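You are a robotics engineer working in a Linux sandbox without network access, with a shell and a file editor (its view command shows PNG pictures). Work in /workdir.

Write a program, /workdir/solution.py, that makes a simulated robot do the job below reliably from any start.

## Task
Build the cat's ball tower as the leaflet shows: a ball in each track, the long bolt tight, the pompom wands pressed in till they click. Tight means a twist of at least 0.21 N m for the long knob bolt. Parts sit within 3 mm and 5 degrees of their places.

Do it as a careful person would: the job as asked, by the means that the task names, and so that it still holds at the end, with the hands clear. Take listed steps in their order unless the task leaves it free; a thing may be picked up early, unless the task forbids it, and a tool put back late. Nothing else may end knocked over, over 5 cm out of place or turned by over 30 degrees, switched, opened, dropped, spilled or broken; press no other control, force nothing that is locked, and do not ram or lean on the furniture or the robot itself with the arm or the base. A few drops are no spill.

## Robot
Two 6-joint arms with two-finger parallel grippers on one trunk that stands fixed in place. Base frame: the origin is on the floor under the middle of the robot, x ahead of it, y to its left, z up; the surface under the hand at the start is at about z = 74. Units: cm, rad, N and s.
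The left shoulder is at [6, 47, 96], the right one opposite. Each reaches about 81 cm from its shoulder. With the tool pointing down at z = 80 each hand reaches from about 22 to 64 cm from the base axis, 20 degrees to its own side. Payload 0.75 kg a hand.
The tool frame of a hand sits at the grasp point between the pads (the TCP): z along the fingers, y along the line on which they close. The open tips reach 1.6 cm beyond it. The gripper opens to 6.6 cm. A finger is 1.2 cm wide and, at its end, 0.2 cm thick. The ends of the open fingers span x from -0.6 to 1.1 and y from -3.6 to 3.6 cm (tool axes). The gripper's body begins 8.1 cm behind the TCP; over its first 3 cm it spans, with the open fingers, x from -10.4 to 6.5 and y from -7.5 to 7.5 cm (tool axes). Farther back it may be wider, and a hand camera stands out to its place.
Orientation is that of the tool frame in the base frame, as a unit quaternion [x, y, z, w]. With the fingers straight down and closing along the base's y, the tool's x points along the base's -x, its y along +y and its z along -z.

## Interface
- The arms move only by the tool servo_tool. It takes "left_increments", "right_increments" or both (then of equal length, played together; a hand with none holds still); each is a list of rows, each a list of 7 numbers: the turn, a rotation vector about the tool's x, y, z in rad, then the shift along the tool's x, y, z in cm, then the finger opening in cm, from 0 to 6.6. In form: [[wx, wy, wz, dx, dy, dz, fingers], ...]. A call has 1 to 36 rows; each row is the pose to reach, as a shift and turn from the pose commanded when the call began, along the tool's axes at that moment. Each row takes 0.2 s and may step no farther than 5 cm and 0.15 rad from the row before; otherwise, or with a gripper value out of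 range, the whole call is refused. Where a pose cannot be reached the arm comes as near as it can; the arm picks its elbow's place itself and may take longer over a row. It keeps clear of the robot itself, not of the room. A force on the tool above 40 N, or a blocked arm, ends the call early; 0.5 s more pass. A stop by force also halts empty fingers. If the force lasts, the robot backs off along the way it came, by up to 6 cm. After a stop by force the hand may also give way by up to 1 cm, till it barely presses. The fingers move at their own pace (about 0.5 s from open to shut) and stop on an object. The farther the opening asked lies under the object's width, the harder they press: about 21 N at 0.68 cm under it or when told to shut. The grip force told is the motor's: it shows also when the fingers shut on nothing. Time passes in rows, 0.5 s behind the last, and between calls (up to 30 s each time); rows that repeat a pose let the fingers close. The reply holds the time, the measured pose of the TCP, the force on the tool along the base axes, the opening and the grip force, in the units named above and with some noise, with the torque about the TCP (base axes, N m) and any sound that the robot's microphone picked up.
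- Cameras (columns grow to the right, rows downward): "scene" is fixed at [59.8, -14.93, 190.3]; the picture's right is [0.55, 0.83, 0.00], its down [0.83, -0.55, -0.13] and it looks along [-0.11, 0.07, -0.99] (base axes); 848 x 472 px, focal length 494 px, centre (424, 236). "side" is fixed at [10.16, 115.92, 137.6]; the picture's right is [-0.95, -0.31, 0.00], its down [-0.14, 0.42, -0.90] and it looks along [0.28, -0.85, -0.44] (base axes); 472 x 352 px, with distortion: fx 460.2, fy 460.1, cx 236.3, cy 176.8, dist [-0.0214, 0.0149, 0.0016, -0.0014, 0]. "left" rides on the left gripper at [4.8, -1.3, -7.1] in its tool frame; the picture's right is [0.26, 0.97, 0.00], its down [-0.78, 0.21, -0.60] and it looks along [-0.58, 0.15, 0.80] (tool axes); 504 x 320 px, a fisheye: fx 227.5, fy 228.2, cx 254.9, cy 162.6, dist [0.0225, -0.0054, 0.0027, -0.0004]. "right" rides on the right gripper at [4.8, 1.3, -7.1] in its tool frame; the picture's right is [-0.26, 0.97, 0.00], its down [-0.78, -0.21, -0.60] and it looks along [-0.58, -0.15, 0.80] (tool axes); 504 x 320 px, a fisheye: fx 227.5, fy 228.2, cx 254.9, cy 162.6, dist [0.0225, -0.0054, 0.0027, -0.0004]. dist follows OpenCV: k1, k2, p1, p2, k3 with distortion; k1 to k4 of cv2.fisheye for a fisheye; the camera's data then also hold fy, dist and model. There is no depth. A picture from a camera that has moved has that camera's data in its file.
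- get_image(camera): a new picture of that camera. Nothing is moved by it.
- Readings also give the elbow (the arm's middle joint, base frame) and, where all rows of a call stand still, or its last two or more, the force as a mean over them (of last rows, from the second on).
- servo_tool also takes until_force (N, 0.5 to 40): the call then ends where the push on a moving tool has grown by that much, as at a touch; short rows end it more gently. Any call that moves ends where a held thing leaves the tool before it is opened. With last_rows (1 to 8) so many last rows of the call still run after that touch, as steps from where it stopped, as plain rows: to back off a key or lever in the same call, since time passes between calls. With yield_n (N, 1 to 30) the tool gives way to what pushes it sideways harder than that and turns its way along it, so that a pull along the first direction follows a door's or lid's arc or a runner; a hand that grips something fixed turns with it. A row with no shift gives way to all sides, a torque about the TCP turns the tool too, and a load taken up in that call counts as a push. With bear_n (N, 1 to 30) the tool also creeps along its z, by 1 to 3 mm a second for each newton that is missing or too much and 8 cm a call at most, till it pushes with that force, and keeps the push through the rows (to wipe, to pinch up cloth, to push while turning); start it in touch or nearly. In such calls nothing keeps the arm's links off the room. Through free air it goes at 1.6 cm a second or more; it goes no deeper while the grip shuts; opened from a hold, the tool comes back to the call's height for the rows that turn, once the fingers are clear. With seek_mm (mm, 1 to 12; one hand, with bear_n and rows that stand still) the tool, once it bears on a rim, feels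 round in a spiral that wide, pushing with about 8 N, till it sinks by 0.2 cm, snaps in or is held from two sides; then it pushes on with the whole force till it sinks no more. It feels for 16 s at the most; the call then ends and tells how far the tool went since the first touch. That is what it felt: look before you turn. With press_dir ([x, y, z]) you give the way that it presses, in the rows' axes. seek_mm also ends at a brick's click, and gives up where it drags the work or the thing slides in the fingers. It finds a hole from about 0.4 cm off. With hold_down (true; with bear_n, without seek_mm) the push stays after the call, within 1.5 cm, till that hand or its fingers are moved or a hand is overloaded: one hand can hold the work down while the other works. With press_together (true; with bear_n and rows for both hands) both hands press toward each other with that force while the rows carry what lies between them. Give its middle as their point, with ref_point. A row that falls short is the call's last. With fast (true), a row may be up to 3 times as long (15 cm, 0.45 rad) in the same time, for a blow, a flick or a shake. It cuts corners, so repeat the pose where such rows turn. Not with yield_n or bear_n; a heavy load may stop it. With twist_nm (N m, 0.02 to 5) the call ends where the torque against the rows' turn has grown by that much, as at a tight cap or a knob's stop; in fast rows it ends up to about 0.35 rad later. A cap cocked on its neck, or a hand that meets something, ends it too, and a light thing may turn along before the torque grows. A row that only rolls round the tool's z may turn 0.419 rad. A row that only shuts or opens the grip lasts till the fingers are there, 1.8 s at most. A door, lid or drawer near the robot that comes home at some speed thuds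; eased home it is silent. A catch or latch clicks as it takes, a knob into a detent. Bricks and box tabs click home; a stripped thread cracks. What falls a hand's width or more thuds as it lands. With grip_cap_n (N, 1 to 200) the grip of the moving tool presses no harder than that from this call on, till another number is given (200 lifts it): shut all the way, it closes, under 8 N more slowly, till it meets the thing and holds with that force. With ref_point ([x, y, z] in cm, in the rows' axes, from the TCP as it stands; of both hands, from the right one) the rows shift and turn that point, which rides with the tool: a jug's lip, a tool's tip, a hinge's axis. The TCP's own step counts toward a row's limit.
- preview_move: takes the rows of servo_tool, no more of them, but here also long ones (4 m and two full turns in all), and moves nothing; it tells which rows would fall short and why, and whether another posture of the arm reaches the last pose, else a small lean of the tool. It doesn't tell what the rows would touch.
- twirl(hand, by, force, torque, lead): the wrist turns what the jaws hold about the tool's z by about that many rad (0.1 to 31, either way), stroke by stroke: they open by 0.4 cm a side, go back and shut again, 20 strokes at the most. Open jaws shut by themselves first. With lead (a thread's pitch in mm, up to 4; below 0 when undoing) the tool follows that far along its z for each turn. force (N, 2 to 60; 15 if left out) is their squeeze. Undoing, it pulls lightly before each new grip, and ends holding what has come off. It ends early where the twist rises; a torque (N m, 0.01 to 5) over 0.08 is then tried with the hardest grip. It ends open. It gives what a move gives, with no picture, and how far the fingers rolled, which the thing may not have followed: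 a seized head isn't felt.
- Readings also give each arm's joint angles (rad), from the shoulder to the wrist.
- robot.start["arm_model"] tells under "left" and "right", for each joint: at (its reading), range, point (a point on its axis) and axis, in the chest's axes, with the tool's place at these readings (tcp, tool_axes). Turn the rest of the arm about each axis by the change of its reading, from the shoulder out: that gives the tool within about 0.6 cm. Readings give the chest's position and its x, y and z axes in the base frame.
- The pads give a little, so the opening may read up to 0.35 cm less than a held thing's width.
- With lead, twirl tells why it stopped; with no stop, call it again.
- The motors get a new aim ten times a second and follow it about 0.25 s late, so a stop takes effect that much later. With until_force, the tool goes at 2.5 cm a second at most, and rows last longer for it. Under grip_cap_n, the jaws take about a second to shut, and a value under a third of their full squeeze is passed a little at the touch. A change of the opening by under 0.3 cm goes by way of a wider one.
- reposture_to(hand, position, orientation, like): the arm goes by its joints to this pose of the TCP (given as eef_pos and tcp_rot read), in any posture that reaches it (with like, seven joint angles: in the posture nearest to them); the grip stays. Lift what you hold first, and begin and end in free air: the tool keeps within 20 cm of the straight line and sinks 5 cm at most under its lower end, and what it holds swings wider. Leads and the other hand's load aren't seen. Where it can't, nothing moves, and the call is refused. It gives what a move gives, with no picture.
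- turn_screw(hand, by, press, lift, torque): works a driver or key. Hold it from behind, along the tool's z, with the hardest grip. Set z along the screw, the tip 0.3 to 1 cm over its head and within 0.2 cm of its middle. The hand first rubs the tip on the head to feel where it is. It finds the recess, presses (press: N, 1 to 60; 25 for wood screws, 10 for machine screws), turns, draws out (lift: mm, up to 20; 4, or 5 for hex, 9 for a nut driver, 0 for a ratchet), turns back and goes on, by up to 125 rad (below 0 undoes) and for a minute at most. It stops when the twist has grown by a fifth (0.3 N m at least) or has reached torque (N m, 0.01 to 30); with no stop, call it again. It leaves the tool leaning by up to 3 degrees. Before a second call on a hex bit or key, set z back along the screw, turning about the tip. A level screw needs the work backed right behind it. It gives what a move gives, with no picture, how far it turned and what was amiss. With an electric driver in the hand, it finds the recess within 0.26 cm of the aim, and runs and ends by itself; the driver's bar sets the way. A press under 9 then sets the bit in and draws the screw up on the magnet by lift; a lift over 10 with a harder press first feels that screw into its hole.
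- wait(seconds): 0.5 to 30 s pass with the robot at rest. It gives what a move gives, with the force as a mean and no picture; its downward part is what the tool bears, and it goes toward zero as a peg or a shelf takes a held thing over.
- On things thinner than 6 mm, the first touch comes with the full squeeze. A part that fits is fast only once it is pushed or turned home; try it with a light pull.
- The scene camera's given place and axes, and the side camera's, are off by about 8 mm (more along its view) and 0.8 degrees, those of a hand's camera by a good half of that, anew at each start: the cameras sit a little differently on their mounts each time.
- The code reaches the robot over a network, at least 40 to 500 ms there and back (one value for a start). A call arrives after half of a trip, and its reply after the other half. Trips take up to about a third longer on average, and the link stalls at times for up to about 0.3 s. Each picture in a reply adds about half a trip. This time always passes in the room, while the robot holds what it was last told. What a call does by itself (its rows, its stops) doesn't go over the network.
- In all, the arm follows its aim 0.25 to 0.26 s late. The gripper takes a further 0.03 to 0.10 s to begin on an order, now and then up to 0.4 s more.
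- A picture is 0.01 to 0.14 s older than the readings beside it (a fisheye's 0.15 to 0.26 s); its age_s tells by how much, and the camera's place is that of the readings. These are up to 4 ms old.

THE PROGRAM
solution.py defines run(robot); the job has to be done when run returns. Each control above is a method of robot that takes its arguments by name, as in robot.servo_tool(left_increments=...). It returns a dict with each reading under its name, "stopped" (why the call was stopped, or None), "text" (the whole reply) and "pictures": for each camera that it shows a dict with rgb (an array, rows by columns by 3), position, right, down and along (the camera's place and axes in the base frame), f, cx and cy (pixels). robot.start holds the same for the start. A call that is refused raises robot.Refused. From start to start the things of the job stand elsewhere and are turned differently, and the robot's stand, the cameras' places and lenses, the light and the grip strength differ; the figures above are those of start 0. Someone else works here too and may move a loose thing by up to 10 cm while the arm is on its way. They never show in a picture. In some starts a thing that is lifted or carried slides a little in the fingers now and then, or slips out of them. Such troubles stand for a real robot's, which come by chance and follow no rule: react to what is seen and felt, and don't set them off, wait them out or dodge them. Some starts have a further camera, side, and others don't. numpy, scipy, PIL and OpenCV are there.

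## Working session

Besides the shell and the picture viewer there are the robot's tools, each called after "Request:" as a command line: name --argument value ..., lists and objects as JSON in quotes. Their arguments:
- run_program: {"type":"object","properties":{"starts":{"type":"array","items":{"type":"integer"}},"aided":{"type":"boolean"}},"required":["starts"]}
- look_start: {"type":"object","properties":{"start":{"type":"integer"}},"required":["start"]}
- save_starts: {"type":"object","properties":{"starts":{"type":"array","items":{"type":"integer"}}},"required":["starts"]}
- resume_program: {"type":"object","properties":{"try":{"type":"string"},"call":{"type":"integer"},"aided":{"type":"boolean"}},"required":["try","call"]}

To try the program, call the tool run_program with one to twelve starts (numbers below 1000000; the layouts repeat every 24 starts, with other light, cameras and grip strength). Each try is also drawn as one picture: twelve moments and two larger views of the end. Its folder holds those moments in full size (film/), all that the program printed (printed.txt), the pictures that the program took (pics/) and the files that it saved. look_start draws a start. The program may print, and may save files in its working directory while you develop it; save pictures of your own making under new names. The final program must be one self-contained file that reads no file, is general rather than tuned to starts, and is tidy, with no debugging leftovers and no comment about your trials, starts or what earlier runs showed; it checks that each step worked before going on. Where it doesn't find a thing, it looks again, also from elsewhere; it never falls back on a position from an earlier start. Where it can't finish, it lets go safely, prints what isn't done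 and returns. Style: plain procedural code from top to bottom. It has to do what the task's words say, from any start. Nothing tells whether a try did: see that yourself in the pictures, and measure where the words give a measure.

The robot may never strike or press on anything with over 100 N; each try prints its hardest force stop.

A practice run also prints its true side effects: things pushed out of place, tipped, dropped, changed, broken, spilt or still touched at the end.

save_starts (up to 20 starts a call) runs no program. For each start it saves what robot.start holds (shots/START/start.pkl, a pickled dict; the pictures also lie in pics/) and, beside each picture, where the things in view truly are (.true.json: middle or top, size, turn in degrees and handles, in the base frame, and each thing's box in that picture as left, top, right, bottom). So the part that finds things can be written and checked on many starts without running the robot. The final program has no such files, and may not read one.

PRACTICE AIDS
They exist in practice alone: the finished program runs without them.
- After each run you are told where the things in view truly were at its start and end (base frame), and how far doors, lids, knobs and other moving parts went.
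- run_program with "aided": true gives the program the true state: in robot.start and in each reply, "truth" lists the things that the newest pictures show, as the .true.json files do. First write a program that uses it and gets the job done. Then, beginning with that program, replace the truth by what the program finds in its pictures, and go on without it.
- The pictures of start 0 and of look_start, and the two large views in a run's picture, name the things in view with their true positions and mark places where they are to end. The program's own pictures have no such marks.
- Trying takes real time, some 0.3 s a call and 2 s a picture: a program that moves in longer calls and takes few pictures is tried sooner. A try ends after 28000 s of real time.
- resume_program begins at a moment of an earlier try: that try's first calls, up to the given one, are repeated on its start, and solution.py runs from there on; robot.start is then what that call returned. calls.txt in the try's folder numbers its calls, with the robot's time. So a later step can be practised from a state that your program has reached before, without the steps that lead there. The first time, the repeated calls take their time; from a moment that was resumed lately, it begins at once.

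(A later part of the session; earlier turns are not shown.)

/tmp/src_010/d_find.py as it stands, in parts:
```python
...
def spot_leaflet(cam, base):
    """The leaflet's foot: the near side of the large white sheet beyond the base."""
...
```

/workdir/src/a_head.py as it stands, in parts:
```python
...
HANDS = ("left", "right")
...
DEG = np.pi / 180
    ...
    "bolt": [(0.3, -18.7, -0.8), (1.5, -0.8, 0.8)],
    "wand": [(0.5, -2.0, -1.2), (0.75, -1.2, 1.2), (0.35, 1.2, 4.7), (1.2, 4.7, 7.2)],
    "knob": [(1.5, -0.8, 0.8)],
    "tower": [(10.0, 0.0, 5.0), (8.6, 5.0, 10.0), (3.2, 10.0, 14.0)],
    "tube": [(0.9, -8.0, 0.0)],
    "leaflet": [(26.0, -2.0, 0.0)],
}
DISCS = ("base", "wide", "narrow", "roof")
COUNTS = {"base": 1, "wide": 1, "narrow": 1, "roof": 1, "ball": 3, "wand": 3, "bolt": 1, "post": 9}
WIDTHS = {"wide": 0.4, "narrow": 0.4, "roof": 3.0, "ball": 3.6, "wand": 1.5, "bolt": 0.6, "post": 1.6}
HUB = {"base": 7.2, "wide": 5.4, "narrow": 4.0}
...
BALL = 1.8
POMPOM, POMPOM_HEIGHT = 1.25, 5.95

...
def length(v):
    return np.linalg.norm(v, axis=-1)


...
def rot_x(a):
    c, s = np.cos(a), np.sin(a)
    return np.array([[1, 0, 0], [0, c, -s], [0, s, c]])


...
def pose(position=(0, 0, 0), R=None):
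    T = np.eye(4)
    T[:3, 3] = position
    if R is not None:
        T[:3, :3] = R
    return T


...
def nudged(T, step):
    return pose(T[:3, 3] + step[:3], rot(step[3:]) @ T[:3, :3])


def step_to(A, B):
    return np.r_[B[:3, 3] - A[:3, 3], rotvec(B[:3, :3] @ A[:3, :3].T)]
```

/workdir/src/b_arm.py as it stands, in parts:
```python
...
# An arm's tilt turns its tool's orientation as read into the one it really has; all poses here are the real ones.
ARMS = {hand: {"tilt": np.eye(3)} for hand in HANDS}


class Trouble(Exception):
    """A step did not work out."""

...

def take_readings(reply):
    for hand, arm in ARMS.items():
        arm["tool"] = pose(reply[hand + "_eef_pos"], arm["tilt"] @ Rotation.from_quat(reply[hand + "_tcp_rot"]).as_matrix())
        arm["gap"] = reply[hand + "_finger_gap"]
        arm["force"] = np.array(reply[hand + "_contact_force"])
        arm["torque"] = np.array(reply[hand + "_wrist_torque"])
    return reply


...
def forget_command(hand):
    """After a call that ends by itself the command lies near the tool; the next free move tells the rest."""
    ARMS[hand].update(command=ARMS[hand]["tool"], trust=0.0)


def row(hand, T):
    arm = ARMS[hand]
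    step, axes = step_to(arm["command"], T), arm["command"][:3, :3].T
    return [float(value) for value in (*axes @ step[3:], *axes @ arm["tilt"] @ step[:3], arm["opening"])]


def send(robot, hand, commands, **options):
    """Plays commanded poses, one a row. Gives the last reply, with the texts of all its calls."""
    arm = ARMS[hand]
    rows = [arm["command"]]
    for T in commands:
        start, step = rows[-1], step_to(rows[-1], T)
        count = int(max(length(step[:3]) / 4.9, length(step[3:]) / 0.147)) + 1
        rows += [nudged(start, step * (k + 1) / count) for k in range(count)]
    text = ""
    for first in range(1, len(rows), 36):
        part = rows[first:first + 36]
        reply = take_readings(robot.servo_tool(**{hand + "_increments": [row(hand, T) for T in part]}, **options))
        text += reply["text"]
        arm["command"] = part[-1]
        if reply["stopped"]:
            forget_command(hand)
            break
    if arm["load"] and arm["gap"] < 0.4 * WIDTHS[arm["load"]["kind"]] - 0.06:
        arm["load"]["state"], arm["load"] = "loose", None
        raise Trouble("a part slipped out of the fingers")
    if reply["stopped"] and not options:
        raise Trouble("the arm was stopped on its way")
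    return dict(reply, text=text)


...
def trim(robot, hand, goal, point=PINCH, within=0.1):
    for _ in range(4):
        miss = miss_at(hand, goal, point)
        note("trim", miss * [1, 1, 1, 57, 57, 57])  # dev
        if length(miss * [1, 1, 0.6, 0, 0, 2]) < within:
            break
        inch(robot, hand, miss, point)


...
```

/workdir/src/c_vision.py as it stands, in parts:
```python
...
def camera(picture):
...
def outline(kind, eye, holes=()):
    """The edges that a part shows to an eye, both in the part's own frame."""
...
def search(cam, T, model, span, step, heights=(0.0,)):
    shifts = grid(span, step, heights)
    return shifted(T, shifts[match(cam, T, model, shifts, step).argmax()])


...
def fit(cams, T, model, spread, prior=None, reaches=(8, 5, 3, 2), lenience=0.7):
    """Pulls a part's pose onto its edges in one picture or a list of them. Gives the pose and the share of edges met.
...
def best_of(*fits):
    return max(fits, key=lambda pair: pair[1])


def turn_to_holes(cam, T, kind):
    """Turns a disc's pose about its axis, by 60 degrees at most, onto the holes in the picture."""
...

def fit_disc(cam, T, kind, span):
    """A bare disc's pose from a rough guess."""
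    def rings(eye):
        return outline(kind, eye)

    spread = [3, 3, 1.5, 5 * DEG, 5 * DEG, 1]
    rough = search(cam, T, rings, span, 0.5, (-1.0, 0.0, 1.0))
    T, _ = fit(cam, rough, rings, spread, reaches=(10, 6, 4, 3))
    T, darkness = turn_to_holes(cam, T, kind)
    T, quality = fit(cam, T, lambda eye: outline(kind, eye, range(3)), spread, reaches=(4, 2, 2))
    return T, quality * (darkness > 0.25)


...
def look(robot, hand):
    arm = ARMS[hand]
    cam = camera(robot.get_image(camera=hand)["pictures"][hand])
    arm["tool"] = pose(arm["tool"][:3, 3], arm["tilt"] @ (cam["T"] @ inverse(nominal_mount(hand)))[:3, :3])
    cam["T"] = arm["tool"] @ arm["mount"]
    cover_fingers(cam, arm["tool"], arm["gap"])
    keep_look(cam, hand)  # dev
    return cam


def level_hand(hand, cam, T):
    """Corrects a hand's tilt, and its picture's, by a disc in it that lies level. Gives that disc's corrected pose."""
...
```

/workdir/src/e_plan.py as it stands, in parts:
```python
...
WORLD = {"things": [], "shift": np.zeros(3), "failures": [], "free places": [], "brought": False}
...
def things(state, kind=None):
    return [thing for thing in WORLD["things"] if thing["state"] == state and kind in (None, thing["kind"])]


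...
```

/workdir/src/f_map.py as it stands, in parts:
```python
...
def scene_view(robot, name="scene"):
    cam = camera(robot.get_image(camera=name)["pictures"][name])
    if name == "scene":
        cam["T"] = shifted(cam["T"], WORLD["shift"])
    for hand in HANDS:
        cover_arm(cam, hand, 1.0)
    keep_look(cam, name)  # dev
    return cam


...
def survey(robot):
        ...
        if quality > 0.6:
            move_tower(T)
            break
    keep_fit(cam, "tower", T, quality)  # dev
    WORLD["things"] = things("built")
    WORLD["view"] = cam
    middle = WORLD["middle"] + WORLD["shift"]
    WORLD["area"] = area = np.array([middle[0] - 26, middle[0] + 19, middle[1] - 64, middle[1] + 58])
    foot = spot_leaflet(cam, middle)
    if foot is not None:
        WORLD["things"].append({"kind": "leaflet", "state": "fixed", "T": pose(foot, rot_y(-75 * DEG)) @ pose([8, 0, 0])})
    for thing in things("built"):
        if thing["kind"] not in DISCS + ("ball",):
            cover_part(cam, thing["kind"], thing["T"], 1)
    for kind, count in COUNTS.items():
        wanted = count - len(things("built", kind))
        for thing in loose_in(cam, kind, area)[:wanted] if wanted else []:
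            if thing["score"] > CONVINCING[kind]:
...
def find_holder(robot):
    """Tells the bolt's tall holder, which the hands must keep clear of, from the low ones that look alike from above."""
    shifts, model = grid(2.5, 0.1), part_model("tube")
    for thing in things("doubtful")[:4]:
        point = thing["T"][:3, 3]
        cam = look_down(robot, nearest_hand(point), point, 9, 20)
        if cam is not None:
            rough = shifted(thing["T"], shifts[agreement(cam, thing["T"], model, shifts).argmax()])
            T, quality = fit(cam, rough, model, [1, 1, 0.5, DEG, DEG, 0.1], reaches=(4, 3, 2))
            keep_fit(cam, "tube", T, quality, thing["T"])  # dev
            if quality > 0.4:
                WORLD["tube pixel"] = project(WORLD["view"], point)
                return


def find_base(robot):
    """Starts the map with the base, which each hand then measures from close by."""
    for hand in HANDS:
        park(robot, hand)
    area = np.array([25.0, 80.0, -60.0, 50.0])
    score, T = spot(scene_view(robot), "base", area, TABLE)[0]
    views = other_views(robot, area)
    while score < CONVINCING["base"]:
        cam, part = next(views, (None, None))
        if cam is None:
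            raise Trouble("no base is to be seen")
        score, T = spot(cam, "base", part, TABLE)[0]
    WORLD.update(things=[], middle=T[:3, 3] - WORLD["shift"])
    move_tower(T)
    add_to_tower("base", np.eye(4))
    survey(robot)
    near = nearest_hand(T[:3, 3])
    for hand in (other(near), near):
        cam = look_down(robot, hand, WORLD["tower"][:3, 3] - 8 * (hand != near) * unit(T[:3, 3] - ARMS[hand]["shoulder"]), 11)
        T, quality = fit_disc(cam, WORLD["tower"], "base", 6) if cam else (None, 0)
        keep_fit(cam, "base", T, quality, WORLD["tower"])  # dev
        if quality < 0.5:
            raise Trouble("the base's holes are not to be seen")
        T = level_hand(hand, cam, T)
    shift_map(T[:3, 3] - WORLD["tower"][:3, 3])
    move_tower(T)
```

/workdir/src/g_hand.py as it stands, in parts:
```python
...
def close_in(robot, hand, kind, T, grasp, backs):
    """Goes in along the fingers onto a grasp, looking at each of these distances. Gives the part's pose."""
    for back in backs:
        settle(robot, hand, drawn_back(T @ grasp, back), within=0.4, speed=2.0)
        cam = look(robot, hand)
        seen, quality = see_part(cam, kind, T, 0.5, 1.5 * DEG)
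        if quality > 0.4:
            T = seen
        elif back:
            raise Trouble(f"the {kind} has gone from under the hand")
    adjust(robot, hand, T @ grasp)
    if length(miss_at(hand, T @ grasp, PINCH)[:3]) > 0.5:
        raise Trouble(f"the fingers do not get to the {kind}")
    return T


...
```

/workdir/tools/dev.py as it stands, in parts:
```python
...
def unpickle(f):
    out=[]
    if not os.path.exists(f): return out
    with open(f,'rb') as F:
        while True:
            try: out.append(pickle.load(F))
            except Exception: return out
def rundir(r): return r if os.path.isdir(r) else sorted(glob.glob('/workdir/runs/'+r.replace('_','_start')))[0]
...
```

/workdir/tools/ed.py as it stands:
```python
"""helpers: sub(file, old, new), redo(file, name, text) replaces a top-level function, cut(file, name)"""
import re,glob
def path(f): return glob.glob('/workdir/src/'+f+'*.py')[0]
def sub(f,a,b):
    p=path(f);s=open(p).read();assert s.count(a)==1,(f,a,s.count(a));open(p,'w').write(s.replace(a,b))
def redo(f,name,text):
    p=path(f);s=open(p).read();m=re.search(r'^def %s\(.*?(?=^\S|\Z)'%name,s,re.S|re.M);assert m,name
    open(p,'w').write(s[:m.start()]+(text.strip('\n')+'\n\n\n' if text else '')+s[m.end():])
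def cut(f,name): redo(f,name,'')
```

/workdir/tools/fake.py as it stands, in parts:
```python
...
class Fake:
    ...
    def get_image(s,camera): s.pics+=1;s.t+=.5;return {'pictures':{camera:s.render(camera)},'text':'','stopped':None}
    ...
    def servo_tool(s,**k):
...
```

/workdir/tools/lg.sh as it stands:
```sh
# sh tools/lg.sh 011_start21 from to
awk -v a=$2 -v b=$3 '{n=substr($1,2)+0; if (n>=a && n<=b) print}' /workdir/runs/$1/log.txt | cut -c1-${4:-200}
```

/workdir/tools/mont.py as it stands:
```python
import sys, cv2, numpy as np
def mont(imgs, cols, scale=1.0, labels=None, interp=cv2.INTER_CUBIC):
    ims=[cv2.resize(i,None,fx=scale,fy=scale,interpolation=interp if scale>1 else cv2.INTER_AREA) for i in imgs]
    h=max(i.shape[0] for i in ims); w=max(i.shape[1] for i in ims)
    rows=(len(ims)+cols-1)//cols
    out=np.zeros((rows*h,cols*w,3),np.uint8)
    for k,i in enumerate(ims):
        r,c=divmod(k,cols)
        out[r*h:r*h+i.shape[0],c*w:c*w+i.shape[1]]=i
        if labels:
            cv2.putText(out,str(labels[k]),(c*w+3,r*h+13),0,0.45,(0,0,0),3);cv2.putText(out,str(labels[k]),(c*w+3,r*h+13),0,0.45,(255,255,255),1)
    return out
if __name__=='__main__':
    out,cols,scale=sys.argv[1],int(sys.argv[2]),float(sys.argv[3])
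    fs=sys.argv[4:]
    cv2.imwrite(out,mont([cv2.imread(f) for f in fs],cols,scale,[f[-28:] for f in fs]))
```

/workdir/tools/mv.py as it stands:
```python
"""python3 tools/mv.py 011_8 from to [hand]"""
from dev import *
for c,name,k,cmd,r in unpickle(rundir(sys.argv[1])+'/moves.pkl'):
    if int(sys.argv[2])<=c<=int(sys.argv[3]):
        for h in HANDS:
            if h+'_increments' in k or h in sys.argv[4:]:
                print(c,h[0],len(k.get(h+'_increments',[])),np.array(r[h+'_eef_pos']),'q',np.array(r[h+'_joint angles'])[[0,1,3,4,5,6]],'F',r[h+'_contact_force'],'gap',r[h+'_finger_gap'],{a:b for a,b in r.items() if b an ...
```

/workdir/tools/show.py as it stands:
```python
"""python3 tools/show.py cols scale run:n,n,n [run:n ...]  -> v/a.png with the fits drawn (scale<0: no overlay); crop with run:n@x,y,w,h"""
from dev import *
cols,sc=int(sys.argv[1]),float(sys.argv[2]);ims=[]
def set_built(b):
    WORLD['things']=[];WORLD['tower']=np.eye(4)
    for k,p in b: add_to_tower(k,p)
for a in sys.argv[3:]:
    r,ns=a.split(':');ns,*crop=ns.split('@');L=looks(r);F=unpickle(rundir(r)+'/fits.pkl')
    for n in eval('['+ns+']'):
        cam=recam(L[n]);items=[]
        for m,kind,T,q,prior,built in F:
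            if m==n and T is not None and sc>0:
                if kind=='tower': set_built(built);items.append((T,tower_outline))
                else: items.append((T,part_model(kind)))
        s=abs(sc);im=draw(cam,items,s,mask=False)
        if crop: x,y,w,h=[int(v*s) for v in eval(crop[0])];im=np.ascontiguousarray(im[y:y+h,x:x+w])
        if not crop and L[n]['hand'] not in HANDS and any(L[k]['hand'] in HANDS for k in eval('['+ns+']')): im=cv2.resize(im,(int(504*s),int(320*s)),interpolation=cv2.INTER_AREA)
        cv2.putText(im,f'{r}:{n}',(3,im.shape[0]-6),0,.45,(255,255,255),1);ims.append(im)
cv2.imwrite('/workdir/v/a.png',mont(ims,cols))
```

```bash
cd /workdir && sh tools/lg.sh 011_start2 284 341 190 | grep -v "trim\|tilt\|route"; python3 tools/mv.py 011_2 300 331 | cut -c1-150
```

```text
[289 539s] look 79 scene
[289 539s]   fit tower q 0.64 [ 47.58 -16.88  77.15] axis [-0.02 -0.02  1.  ] 
[289 539s] survey {'base': [], 'wide': [], 'narrow': [88], 'roof': [], 'ball': [91, 91, 91], 'wand': [], 'bolt': [80], 'post': [93, 93, 93, 93, 93, 93, 93, 91, 90]} 0
[291 544s] look 80 right
[291 544s]   fit tower q 0.67 [ 47.38 -16.46  76.75] axis [ 0.01 -0.01  1.  ] [-0.2   0.42 -0.05  0.66  0.68  2.68]
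[291 544s]   fit knob q 0.09 [ 47.69 -16.74  95.21] axis [ 0. -0.  1.] [-0.01  0.02  1.05  0.    0.    0.  ]
[291 544s]   knob score 0.21 [ 0.32 -0.48  0.8 ]
[291 544s] pick bolt right [ 47.4  -32.9   75.94] 1.84 lean 80.0 z -3.0 lying
[293 548s] look 81 right
[293 548s]   fit bolt q 0.83 [ 47.31 -32.5   76.97] axis [0.95 0.32 0.08] [ 0.16  0.4   1.03  0.22 -0.86  3.4 ]
[293 548s]   fit bolt q 0.83 [ 47.31 -32.5   76.97] axis [0.95 0.32 0.08] [-0.09  0.4   1.03  0.22 -0.86  3.4 ]
[295 551s] look 82 right
[295 551s]   fit bolt q 0.75 [ 47.34 -32.5   76.86] axis [0.94 0.32 0.09] [ 0.03  0.   -0.1   0.09 -0.28  0.48]
[297 553s] look 83 right
[297 553s]   fit bolt q 0.63 [ 47.26 -32.49  76.87] axis [0.94 0.33 0.09] [-0.08  0.    0.01  0.1  -0.3   0.46]
[299 556s] gap bolt 0.48
[301 559s] look 84 right
[301 559s]   fit bolt q 0.56 [ 47.05 -32.37  81.68] axis [0.93 0.32 0.17] [-0.05 -0.01  0.09  1.52 -4.37 -0.01]
[301 559s]   grip [-0.33  0.   -2.98] [-0.97  0.   -0.26]
[301 559s] placing 0.9
[304 578s] view [12.45 21.96 20.7 ]
[305 578s] look 85 left
[305 578s]   fit tower q 0.63 [ 46.48 -16.17  75.97] axis [-0.03 -0.03  1.  ] [-1.01  0.32 -0.83  2.02 -1.66 -2.45]
[305 578s]   fit bolt q 0.46 [-2.11  0.09  0.4 ] axis [-0.99  0.03 -0.17] [ 0.43  0.08  0.38  0.46  5.2  -1.72]
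[305 578s]    part bolt foot [-1.23  0.97  8.59] axis [ 4.34 -2.66] yaw 10.04 F [-1.7 -2.7  2.4]
[307 588s]   !! servo_tool {'left hand out of reach, approached as far as the arm can': "row 3 (row 3: the arm would meet the robot's body; short by 0.5 cm and 0.035 rad)"}
[307 588s] view [-27.57  15.14  21.42]
[308 588s] look 86 left
[308 588s]   fit tower q 0.49 [ 46.96 -16.73  76.52] axis [ 0.02 -0.01  1.  ] [-0.53 -0.24 -0.28  0.63  0.84 26.31]
[308 588s]   fit bolt q 0.49 [-2.07  0.19  0.38] axis [-0.99  0.02 -0.16] [ 0.04  0.11 -0.02 -0.07  0.32  0.49]
[308 588s]   fit bolt q 0.49 [-2.07  0.19  0.38] axis [-0.99  0.02 -0.16] [ 0.04  0.11 -0.02 -0.07  0.32  0.49]
[308 588s]    part bolt foot [-1.18  1.29  8.4 ] axis [ 4.34 -3.24] yaw 10.12 F [-1.  -1.9  1.2]
[317 599s] lower 2.0/18.4 0.9/16.3 0.9/14.7 1.1/12.1 1.7/8.2 2.3/6.8 2.1/5.7 0.5/2.3 2.1/-1.4
[318 599s] look 87 left
[318 599s]   fit tower q 0.5 [ 47.13 -16.88  76.87] axis [-0. -0.  1.] [ 0.03 -0.1   0.    0.   -0.    1.31]
[318 599s]   fit bolt q 0.57 [-1.99 -1.02 -0.28] axis [-0.99  0.01 -0.17] [ 0.08 -1.21 -0.66 -0.16 -0.49  0.89]
[318 599s]    part bolt foot [-1.16 -0.37  4.47] axis [-0.81  0.4 ] yaw 9.9 F [-0.2 -1.6  2.1]
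[327 610s] lower 1.7/17.0 1.8/14.8 1.3/13.1 0.6/10.7 0.5/8.9 0.3/7.6 0.8/7.3 2.0/0.7 0.8/-0.9
[328 610s] look 88 left
[328 610s]   fit tower q 0.42 [ 47.22 -16.82  76.87] axis [ 0. -0.  1.] [0.09 0.06 0.   0.   0.   0.5 ]
[328 610s]   fit bolt q 0.48 [-2.01 -0.81 -0.17] axis [-0.99  0.03 -0.16] [-0.02  0.21  0.11  0.28  0.84 -1.57]
[328 610s]    part bolt foot [-0.27 -0.07  0.92] axis [2.17 0.08] yaw 9.72 F [-1.  -3.5  2.7]
[332 616s] look 89 left
[332 616s]   fit tower q 0.62 [ 47.16 -16.88  76.4 ] axis [ 0.05 -0.02  1.  ] [  0.03   0.    -0.47   0.56   2.96 -25.6 ]
[332 616s]   fit knob q 0.14 [ 47.53 -17.06  95.76] axis [-0. -0.  1.] [-0.01 -0.01  0.94  0.   -0.   -0.  ]
[332 616s]   knob score 0.37 [0.4  0.32 1.1 ]
[332 616s] TROUBLE the bolt does not sit in its place
[333 618s]   !! servo_tool {'left hand out of reach, approached as far as the arm can': "row 1 (row 1: the arm would meet the robot's body; short by 2.0 cm and 0.122 rad)"}
[336 622s]   !! servo_tool {'left hand out of reach, approached as far as the arm can': 'row 2 (row 2: the arm would meet the other arm; short by 1.2 cm and 0.017 rad)'}
[338 628s] look 90 scene
[338 628s]   fit tower q 0.85 [ 48.2  -15.97  76.42] axis [-0.   -0.01  1.  ] 
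[338 628s] survey {'base': [], 'wide': [], 'narrow': [89], 'roof': [], 'ball': [91, 91, 91], 'wand': [], 'bolt': [], 'post': [93, 93, 93, 91, 90, 85, 81, 78]} 0
[339 631s]   !! servo_tool {'left hand out of reach, approached as far as the arm can': 'row 3 (row 3: joint 2 at its end (1 is at the shoulder); short by 4.1 cm and 0.157 rad)'}
[341 634s] look 91 right
[341 634s]   fit tower q 0.65 [ 48.38 -16.03  76.64] axis [0. 0. 1.] [ 0.17 -0.06 -0.16 -0.03  0.18  3.06]
[341 634s]   fit knob q 0.43 [ 48.56 -16.18  94.03] axis [-0. -0.  1.] [ 0.09 -0.16 -0.03  0.   -0.    0.  ]
[341 634s]   knob score 1.02 [-0.08 -0.4   0.2 ]
[341 634s] STATE tighten
300 r 7 [ 44.66 -33.21  81.92] q [ 0.36  0.48  1.74 -0.04  1.02  0.05] F [-0.6, -0.3, -7.0] gap 0.48 {}
302 r 35 [ 46.9  -15.88 102.35] q [ 1.03  0.63  1.29 -1.31  1.64  1.92] F [-0.9, 0.7, 3.6] gap 0.48 {}
303 l 36 [54.11  0.38 99.51] q [0.57 0.7  1.3  1.79 0.76 1.59] F [1.5, -2.8, 3.7] gap 6.6 {}
304 l 4 [54.08  0.44 93.05] q [0.57 0.81 1.33 1.93 0.8  1.41] F [1.4, -0.9, 3.0] gap 6.6 {}
306 l 36 [33.54  1.01 81.25] q [ 1.35  0.95  1.2  -1.02  1.35 -0.41] F [-0.5, 6.1, 2.8] gap 6.6 {}
307 l 11 [32.65 -2.19 84.89] q [ 1.42  0.97  1.19 -1.28  1.41 -0.57] F [-1.3, 14.3, 4.0] gap 6.6 {}
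309 r 6 [ 46.99 -16.21  99.95] q [ 1.04  0.68  1.35 -1.39  1.65  2.04] F [0.7, -1.5, 2.8] gap 0.48 {}
310 r 1 [ 46.88 -16.11  99.74] q [ 1.04  0.68  1.35 -1.39  1.65  2.04] F [0.3, -0.1, 1.4] gap 0.48 {}
311 r 1 [ 46.79 -16.19  99.59] q [ 1.04  0.68  1.36 -1.39  1.65  2.05] F [2.6, 3.1, 2.4] gap 0.48 {}
312 r 1 [ 46.77 -16.16  99.32] q [ 1.04  0.68  1.36 -1.39  1.65  2.05] F [-0.7, -3.1, 2.5] gap 0.48 {}
313 r 1 [ 46.79 -16.13  98.93] q [ 1.04  0.69  1.36 -1.39  1.65  2.05] F [-3.6, -6.6, 2.2] gap 0.48 {}
314 r 1 [ 46.85 -16.02  98.79] q [ 1.04  0.69  1.36 -1.39  1.64  2.07] F [-1.0, -1.6, 1.9] gap 0.48 {}
315 r 1 [ 46.85 -16.05  98.68] q [ 1.04  0.7   1.36 -1.39  1.65  2.07] F [2.5, 2.0, 4.0] gap 0.48 {}
316 r 1 [ 46.81 -16.12  98.34] q [ 1.04  0.7   1.36 -1.39  1.65  2.07] F [0.7, -2.3, 2.0] gap 0.48 {}
317 r 1 [ 46.77 -16.15  97.97] q [ 1.04  0.71  1.36 -1.39  1.65  2.07] F [-0.2, -1.6, 2.1] gap 0.48 {}
319 r 5 [ 48.14 -15.73  96.2 ] q [ 1.02  0.77  1.3  -1.39  1.63  2.06] F [-8.5, -11.5, 2.8] gap 0.48 {}
320 r 1 [ 48.33 -15.63  95.98] q [ 1.02  0.78  1.3  -1.38  1.62  2.06] F [-6.8, -8.9, 1.0] gap 0.48 {}
321 r 1 [ 48.25 -15.66  95.81] q [ 1.02  0.78  1.3  -1.37  1.62  2.06] F [-5.5, -7.4, 1.6] gap 0.48 {}
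322 r 1 [ 48.24 -15.69  95.56] q [ 1.02  0.78  1.3  -1.37  1.62  2.06] F [-6.4, -12.0, 1.7] gap 0.48 {}
323 r 1 [ 48.25 -15.68  95.38] q [ 1.02  0.79  1.29 -1.37  1.62  2.07] F [-4.7, -5.2, 3.1] gap 0.48 {}
324 r 1 [ 48.26 -15.68  95.25] q [ 1.02  0.79  1.29 -1.37  1.62  2.07] F [-4.9, -5.3, 2.4] gap 0.48 {}
325 r 1 [ 48.3  -15.66  95.23] q [ 1.02  0.79  1.29 -1.38  1.62  2.07] F [-2.3, -1.9, 4.2] gap 0.48 {}
326 r 1 [ 48.32 -15.65  94.57] q [ 1.02  0.81  1.29 -1.38  1.62  2.09] F [-5.2, -7.7, 2.0] gap 0.48 {}
327 r 1 [ 48.3  -15.69  94.41] q [ 1.02  0.81  1.29 -1.37  1.62  2.09] F [-1.0, -3.5, 2.7] gap 0.48 {}
329 r 1 [ 48.42 -15.65  94.3 ] q [ 1.02  0.81  1.29 -1.37  1.61  2.09] F [-2.1, -1.0, 2.3] gap 0.48 {}
330 r 2 [ 48.41 -15.61  94.22] q [ 1.02  0.81  1.29 -1.37  1.61  2.09] F [-5.1, -6.4, 2.1] gap 1.46 {}
331 r 7 [ 44.64 -12.43  95.3 ] q [ 1.11  0.82  1.23 -1.33  1.7   2.06] F [-4.7, -12.3, 1.7] gap 1.46 {}
```

```bash
cd /workdir && cat > tools/t.py <<'E'
from dev import *
M=unpickle(rundir('011_2')+'/moves.pkl')
for c,name,k,cmd,r in M:
    if c>=309 and c in(309,312,313,315,317,319,322,327,329,330,331,333,340,345,371):
        print(c,[(t['name'][:9],t['centre'],t['tilt'],t['foot_top_z']) for t in r.get('truth',[]) if 'bolt' in t['name'] or 'base' in t['name'] or 'roof' in t['name']])
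E
python3 tools/t.py; cat runs/011_start2/printed.txt | head -30 | cut -c1-400; ls runs/011_start2/pics | tail -5
```

```text
309 [('ball towe', [48.3, -15.6, 75.4], 0, [74.0, 76.8]), ('tower roo', [47.6, -16.6, 80.6], 0, [78.8, 82.4])]
312 [('ball towe', [48.3, -15.6, 75.4], 0, [74.0, 76.8]), ('tower roo', [47.6, -16.6, 80.6], 0, [78.8, 82.4])]
313 [('ball towe', [48.3, -15.6, 75.4], 0, [74.0, 76.8]), ('tower roo', [47.6, -16.6, 80.6], 0, [78.8, 82.4])]
315 [('ball towe', [48.3, -15.6, 75.4], 0, [74.0, 76.8]), ('tower roo', [47.6, -16.6, 80.6], 0, [78.8, 82.4])]
317 [('ball towe', [48.3, -15.6, 75.4], 0, [74.0, 76.8]), ('tower roo', [47.4, -16.7, 80.6], 0, [78.8, 82.4])]
319 [('ball towe', [48.3, -15.6, 75.4], 0, [74.0, 76.8]), ('tower roo', [48.2, -16.4, 80.6], 0, [78.8, 82.4])]
322 [('ball towe', [48.3, -15.6, 75.4], 0, [74.0, 76.8]), ('tower roo', [48.3, -16.1, 80.6], 0, [78.8, 82.4])]
327 [('ball towe', [48.3, -15.6, 75.4], 0, [74.0, 76.8]), ('tower roo', [48.3, -16.0, 80.6], 0, [78.8, 82.4])]
329 [('ball towe', [48.3, -15.6, 75.4], 0, [74.0, 76.8]), ('tower roo', [48.3, -16.0, 80.6], 0, [78.8, 82.4])]
330 [('ball towe', [48.3, -15.6, 75.4], 0, [74.0, 76.8]), ('tower roo', [48.4, -16.0, 80.6], 0, [78.8, 82.4])]
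331 [('ball towe', [48.3, -15.6, 75.4], 0, [74.0, 76.8]), ('tower roo', [48.2, -15.9, 80.6], 0, [78.8, 82.4])]
333 [('ball towe', [48.3, -15.6, 75.4], 0, [74.0, 76.8]), ('tower roo', [48.2, -15.9, 80.6], 0, [78.8, 82.4])]
340 [('ball towe', [48.3, -15.6, 75.4], 0, [74.0, 76.8]), ('tower roo', [48.2, -15.9, 80.6], 0, [78.8, 82.4])]
345 [('ball towe', [48.3, -15.6, 75.4], 0, [74.0, 76.8]), ('tower roo', [48.2, -15.9, 80.6], 0, [78.8, 82.4])]
371 [('ball towe', [48.3, -15.6, 75.4], 0, [74.0, 76.8]), ('tower roo', [48.2, -15.9, 80.6], 0, [78.8, 82.4])]
Trouble("the bolt's knob is not to be seen")
done 5 7
410_scene.png
412_right.json
412_right.png
414_right.json
414_right.png
```

```bash
cd /workdir && grep -B1 "fit bolt" runs/011_start2/log.txt runs/011_start16/log.txt | grep look | sed 's/.*start//; s/.log.txt-\[[^]]*\]//' | paste -sd' '; python3 tools/show.py 3 -1.2 011_2:81,83,84,91,93,95
```

```text
2 look 67 right 2 look 68 right 2 look 69 right 2 look 70 right 2 look 71 right 2 look 81 right 2 look 82 right 2 look 83 right 2 look 84 right 16 look 73 right 16 look 75 right 16 look 77 right 16 look 78 right
```

View /workdir/v/a.png

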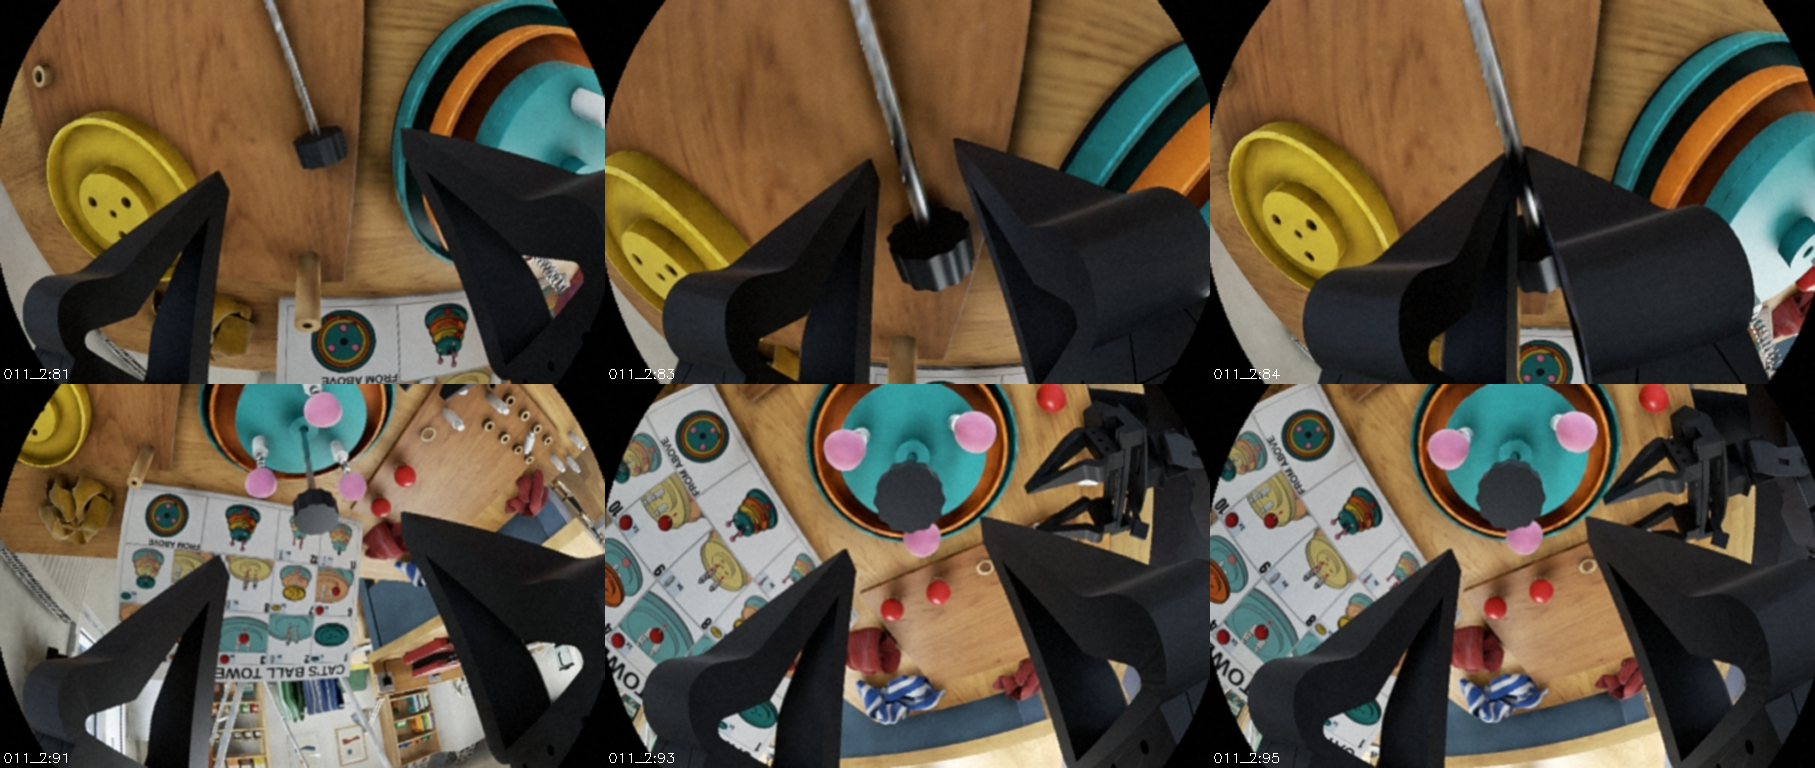

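```bash
cd /workdir && cp -r src src_bak011 && cat > tools/t.py <<'E'
import sys; sys.path.insert(0,'tools')
from ed import *
# ---- constants
sub('a','"wand": [(0.5, -2.0, -1.2), (0.75, -1.2, 1.2), (0.35, 1.2, 4.7), (1.2, 4.7, 7.2)]','"wand": [(0.51, -2.05, -1.15), (0.81, -1.15, 1.1), (0.35, 1.1, 4.8), (1.3, 4.8, 7.5)]')
sub('a','"tube": [(0.9, -8.0, 0.0)],','"tube": [(0.9, -8.5, 0.0)],')
sub('a','"wand": 1.5, "bolt": 0.6','"wand": 1.6, "bolt": 0.6')
sub('a','POMPOM, POMPOM_HEIGHT = 1.25, 5.95','POMPOM, POMPOM_HEIGHT = 1.37, 6.15\nSHAFT = 17.9')
sub('a','    "leaflet": [(26.0, -2.0, 0.0)],\n','    "leaflet": [(26.0, -2.0, 0.0)],\n    "wall": [(200.0, -50.0, 0.0)],\n    "trunk": [(10.0, 0.0, 130.0)],\n')
# ---- arms
redo('b','send','''
def send(robot, hand, commands, **options):
    """Plays commanded poses, one a row. Gives the last reply."""
    arm = ARMS[hand]
    rows = [arm["command"]]
    for T in commands:
        start, step = rows[-1], step_to(rows[-1], T)
        count = int(max(length(step[:3]) / 4.9, length(step[3:]) / 0.147)) + 1
        rows += [nudged(start, step * (k + 1) / count) for k in range(count)]
    for first in range(1, len(rows), 36):
        part = rows[first:first + 36]
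        reply = take_readings(robot.servo_tool(**{hand + "_increments": [row(hand, T) for T in part]}, **options))
        arm["command"] = part[-1]
        short = any("out of reach" in name for name in reply)
        if reply["stopped"] or short:
            forget_command(hand)
            break
    if arm["load"] and arm["gap"] < 0.4 * WIDTHS[arm["load"]["kind"]] - 0.06:
        arm["load"]["state"], arm["load"] = "loose", None
        raise Trouble("a part slipped out of the fingers")
    if short or reply["stopped"] and not options:
        raise Trouble("the arm was stopped on its way")
    return reply
''')
sub('b','''def take_readings(reply):
''','''def listen(reply):
    if reply.get("heard"):
        SOUNDS.append(str(reply["heard"]))
    return reply


def take_readings(reply):
''')
sub('b','''        arm["torque"] = np.array(reply[hand + "_wrist_torque"])
    return reply''','''        arm["torque"] = np.array(reply[hand + "_wrist_torque"])
    return listen(reply)''')
sub('b','''for hand in HANDS}


class''','''for hand in HANDS}
SOUNDS = []


class''')
sub('b','if length(miss * [1, 1, 0.6, 0, 0, 2]) < within:','if length(miss * [1, 1, 0.6, 0, 0, 2]) < within or ARMS[hand]["force"][2] > 15 and miss[2] < 0:')
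sub('c','camera(robot.get_image(camera=hand)["pictures"][hand])','camera(listen(robot.get_image(camera=hand))["pictures"][hand])')
sub('f','camera(robot.get_image(camera=name)["pictures"][name])','camera(listen(robot.get_image(camera=name))["pictures"][name])')
# ---- vision
redo('c','fit_disc','''
def fit_disc(cam, guess, kind, span):
    """A bare disc's pose from a rough guess."""
    def rings(eye):
        return outline(kind, eye)

    spread, best = [3, 3, 1.5, 5 * DEG, 5 * DEG, 1], (guess, 0.0)
    for step, height in ((0.5, 0), (1.0, 0), (0.5, -3), (0.5, 3)):
        if best[1] < 0.7:
            rough = search(cam, guess, rings, span + abs(height) / 2, step, height + step * np.array([-2, 0, 2]))
            T, darkness = turn_to_holes(cam, fit(cam, rough, rings, spread, reaches=(10, 6, 4, 3))[0], kind)
            T, quality = fit(cam, T, lambda eye: outline(kind, eye, range(3)), spread, reaches=(4, 2, 2))
            best = best_of(best, (T, quality * (darkness > 0.25)))
    return best
''')
# ---- map
sub('f','''    foot = spot_leaflet(cam, middle)
''','''    WORLD["things"].append({"kind": "wall", "state": "fixed", "T": pose(middle - [0, 69, 0], rot_x(-np.pi / 2))})
    WORLD["things"].append({"kind": "trunk", "state": "fixed", "T": np.eye(4)})
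    foot = spot_leaflet(cam, middle)
''')
sub('f','for thing in things("doubtful")[:4]:','for thing in sorted(things("doubtful")[:6], key=lambda bore: -bore["T"][0, 3]):')
sub('f','''            if quality > 0.4:
                WORLD["tube pixel"]''','''            if quality > 0.55:
                WORLD["tube pixel"]''')
sub('f','''        if quality < 0.5:
            raise Trouble("the base's holes are not to be seen")
        T = level_hand(hand, cam, T)
''','''        if quality > 0.5:
            T = level_hand(hand, cam, T)
        elif hand == near:
            raise Trouble("the base's holes are not to be seen")
''')
E
python3 tools/t.py; python3 tools/mv.py 011_2 333 372 | grep " l " | cut -c1-130; grep "out of reach" runs/011_start2/log.txt | cut -c1-10,95-220; grep -n "trim" runs/011_start*/log.txt | wc -l
cat > tools/t.py <<'E'
from dev import *
# force z during free trims
F=[]
for r in glob.glob('/workdir/runs/011_*'):
    calls={int(l[1:].split()[0]) for l in open(r+'/log.txt') if '] trim' in l}
    for c,name,k,cmd,rep in unpickle(r+'/moves.pkl'):
        if c in calls:
            for h in HANDS:
                if h+'_increments' in k: F.append((rep[h+'_contact_force'][2],r[-3:],c))
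print(np.percentile([f[0] for f in F],[1,10,50,90,99]),[f for f in sorted(F) if f[0]>12])
E
python3 tools/t.py
```

```text
333 l 12 [32.57 -2.32 84.74] q [ 1.42  0.98  1.18 -1.29  1.41 -0.57] F [-0.1, 4.7, 1.9] gap 6.6 {}
336 l 16 [34.88 -1.08 85.06] q [ 1.37  0.96  1.2  -1.28  1.38 -0.6 ] F [3.1, -16.4, -7.0] gap 6.6 {}
339 l 24 [37.64 -7.1  83.57] q [ 1.36  1.2   0.88 -1.52  1.35 -0.76] F [-6.4, 20.6, 13.4] gap 6.6 {}
342 l 29 [37.71 -7.17 83.58] q [ 1.36  1.2   0.88 -1.52  1.35 -0.76] F [-4.9, 13.8, 9.7] gap 6.6 {}
347 l 18 [37.72 -7.24 83.58] q [ 1.36  1.2   0.87 -1.52  1.35 -0.77] F [-3.1, 8.2, 9.4] gap 6.6 {}
349 l 18 [40.04 -6.82 83.27] q [ 1.31  1.22  0.84 -1.51  1.32 -0.77] F [-5.7, 17.3, 7.4] gap 6.6 {}
354 l 18 [40.12 -6.88 83.25] q [ 1.31  1.23  0.83 -1.51  1.31 -0.77] F [-3.2, 6.1, 6.9] gap 6.6 {}
356 l 17 [41.34 -6.54 83.1 ] q [ 1.29  1.23  0.83 -1.51  1.29 -0.77] F [-4.5, 15.1, 6.3] gap 6.6 {}
363 l 18 [41.42 -6.6  83.09] q [ 1.29  1.23  0.82 -1.52  1.29 -0.77] F [-3.5, 11.3, 6.4] gap 6.6 {}
366 l 18 [41.53 -6.89 83.07] q [ 1.29  1.23  0.82 -1.52  1.27 -0.78] F [-1.4, -5.2, 5.4] gap 6.6 {}
[307 588s] (row 3: the arm would meet the robot's body; short by 0.5 cm and 0.035 rad)"}
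[333 618s] (row 1: the arm would meet the robot's body; short by 2.0 cm and 0.122 rad)"}
[336 622s] (row 2: the arm would meet the other arm; short by 1.2 cm and 0.017 rad)'}
[339 631s] (row 3: joint 2 at its end (1 is at the shoulder); short by 4.1 cm and 0.157 rad)'}
[342 636s] (row 1: joint 2 at its end (1 is at the shoulder); short by 3.9 cm and 0.14 rad)'}
[347 647s] (row 1: joint 2 at its end (1 is at the shoulder); short by 4.0 cm and 0.14 rad)'}
[349 649s] (row 1: joint 2 at its end (1 is at the shoulder); short by 1.3 cm and 0.017 rad)'}
[354 660s] (row 1: joint 2 at its end (1 is at the shoulder); short by 4.1 cm and 0.14 rad)'}
[356 662s] (row 1: joint 2 at its end (1 is at the shoulder); short by 2.4 cm and 0.035 rad)'}
[363 677s] (row 1: joint 2 at its end (1 is at the shoulder); short by 4.2 cm and 0.14 rad)'}
[366 682s] (row 1: joint 2 at its end (1 is at the shoulder); short by 3.2 cm and 0.035 rad)'}
702
[-4.58 -0.65  3.    4.5  22.5 ] [(12.6, 'rt9', 30), (14.3, 'rt9', 25), (14.6, 'rt9', 427), (15.6, 'rt9', 32), (16.6, 'rt9', 31), (16.8, 'rt9', 33), (17.1, 'rt9', 26), (18.9, 't21', 102), (21.9, 'rt2', 274), (22.6, 'rt2', 273), (23.0, 'rt9', 428), (23.2, 'rt8', 483), (23.8, 't21', 103), (25.9, 't16', 298), (28.7, 't21', 104), (33.7, 't16', 299)]
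```

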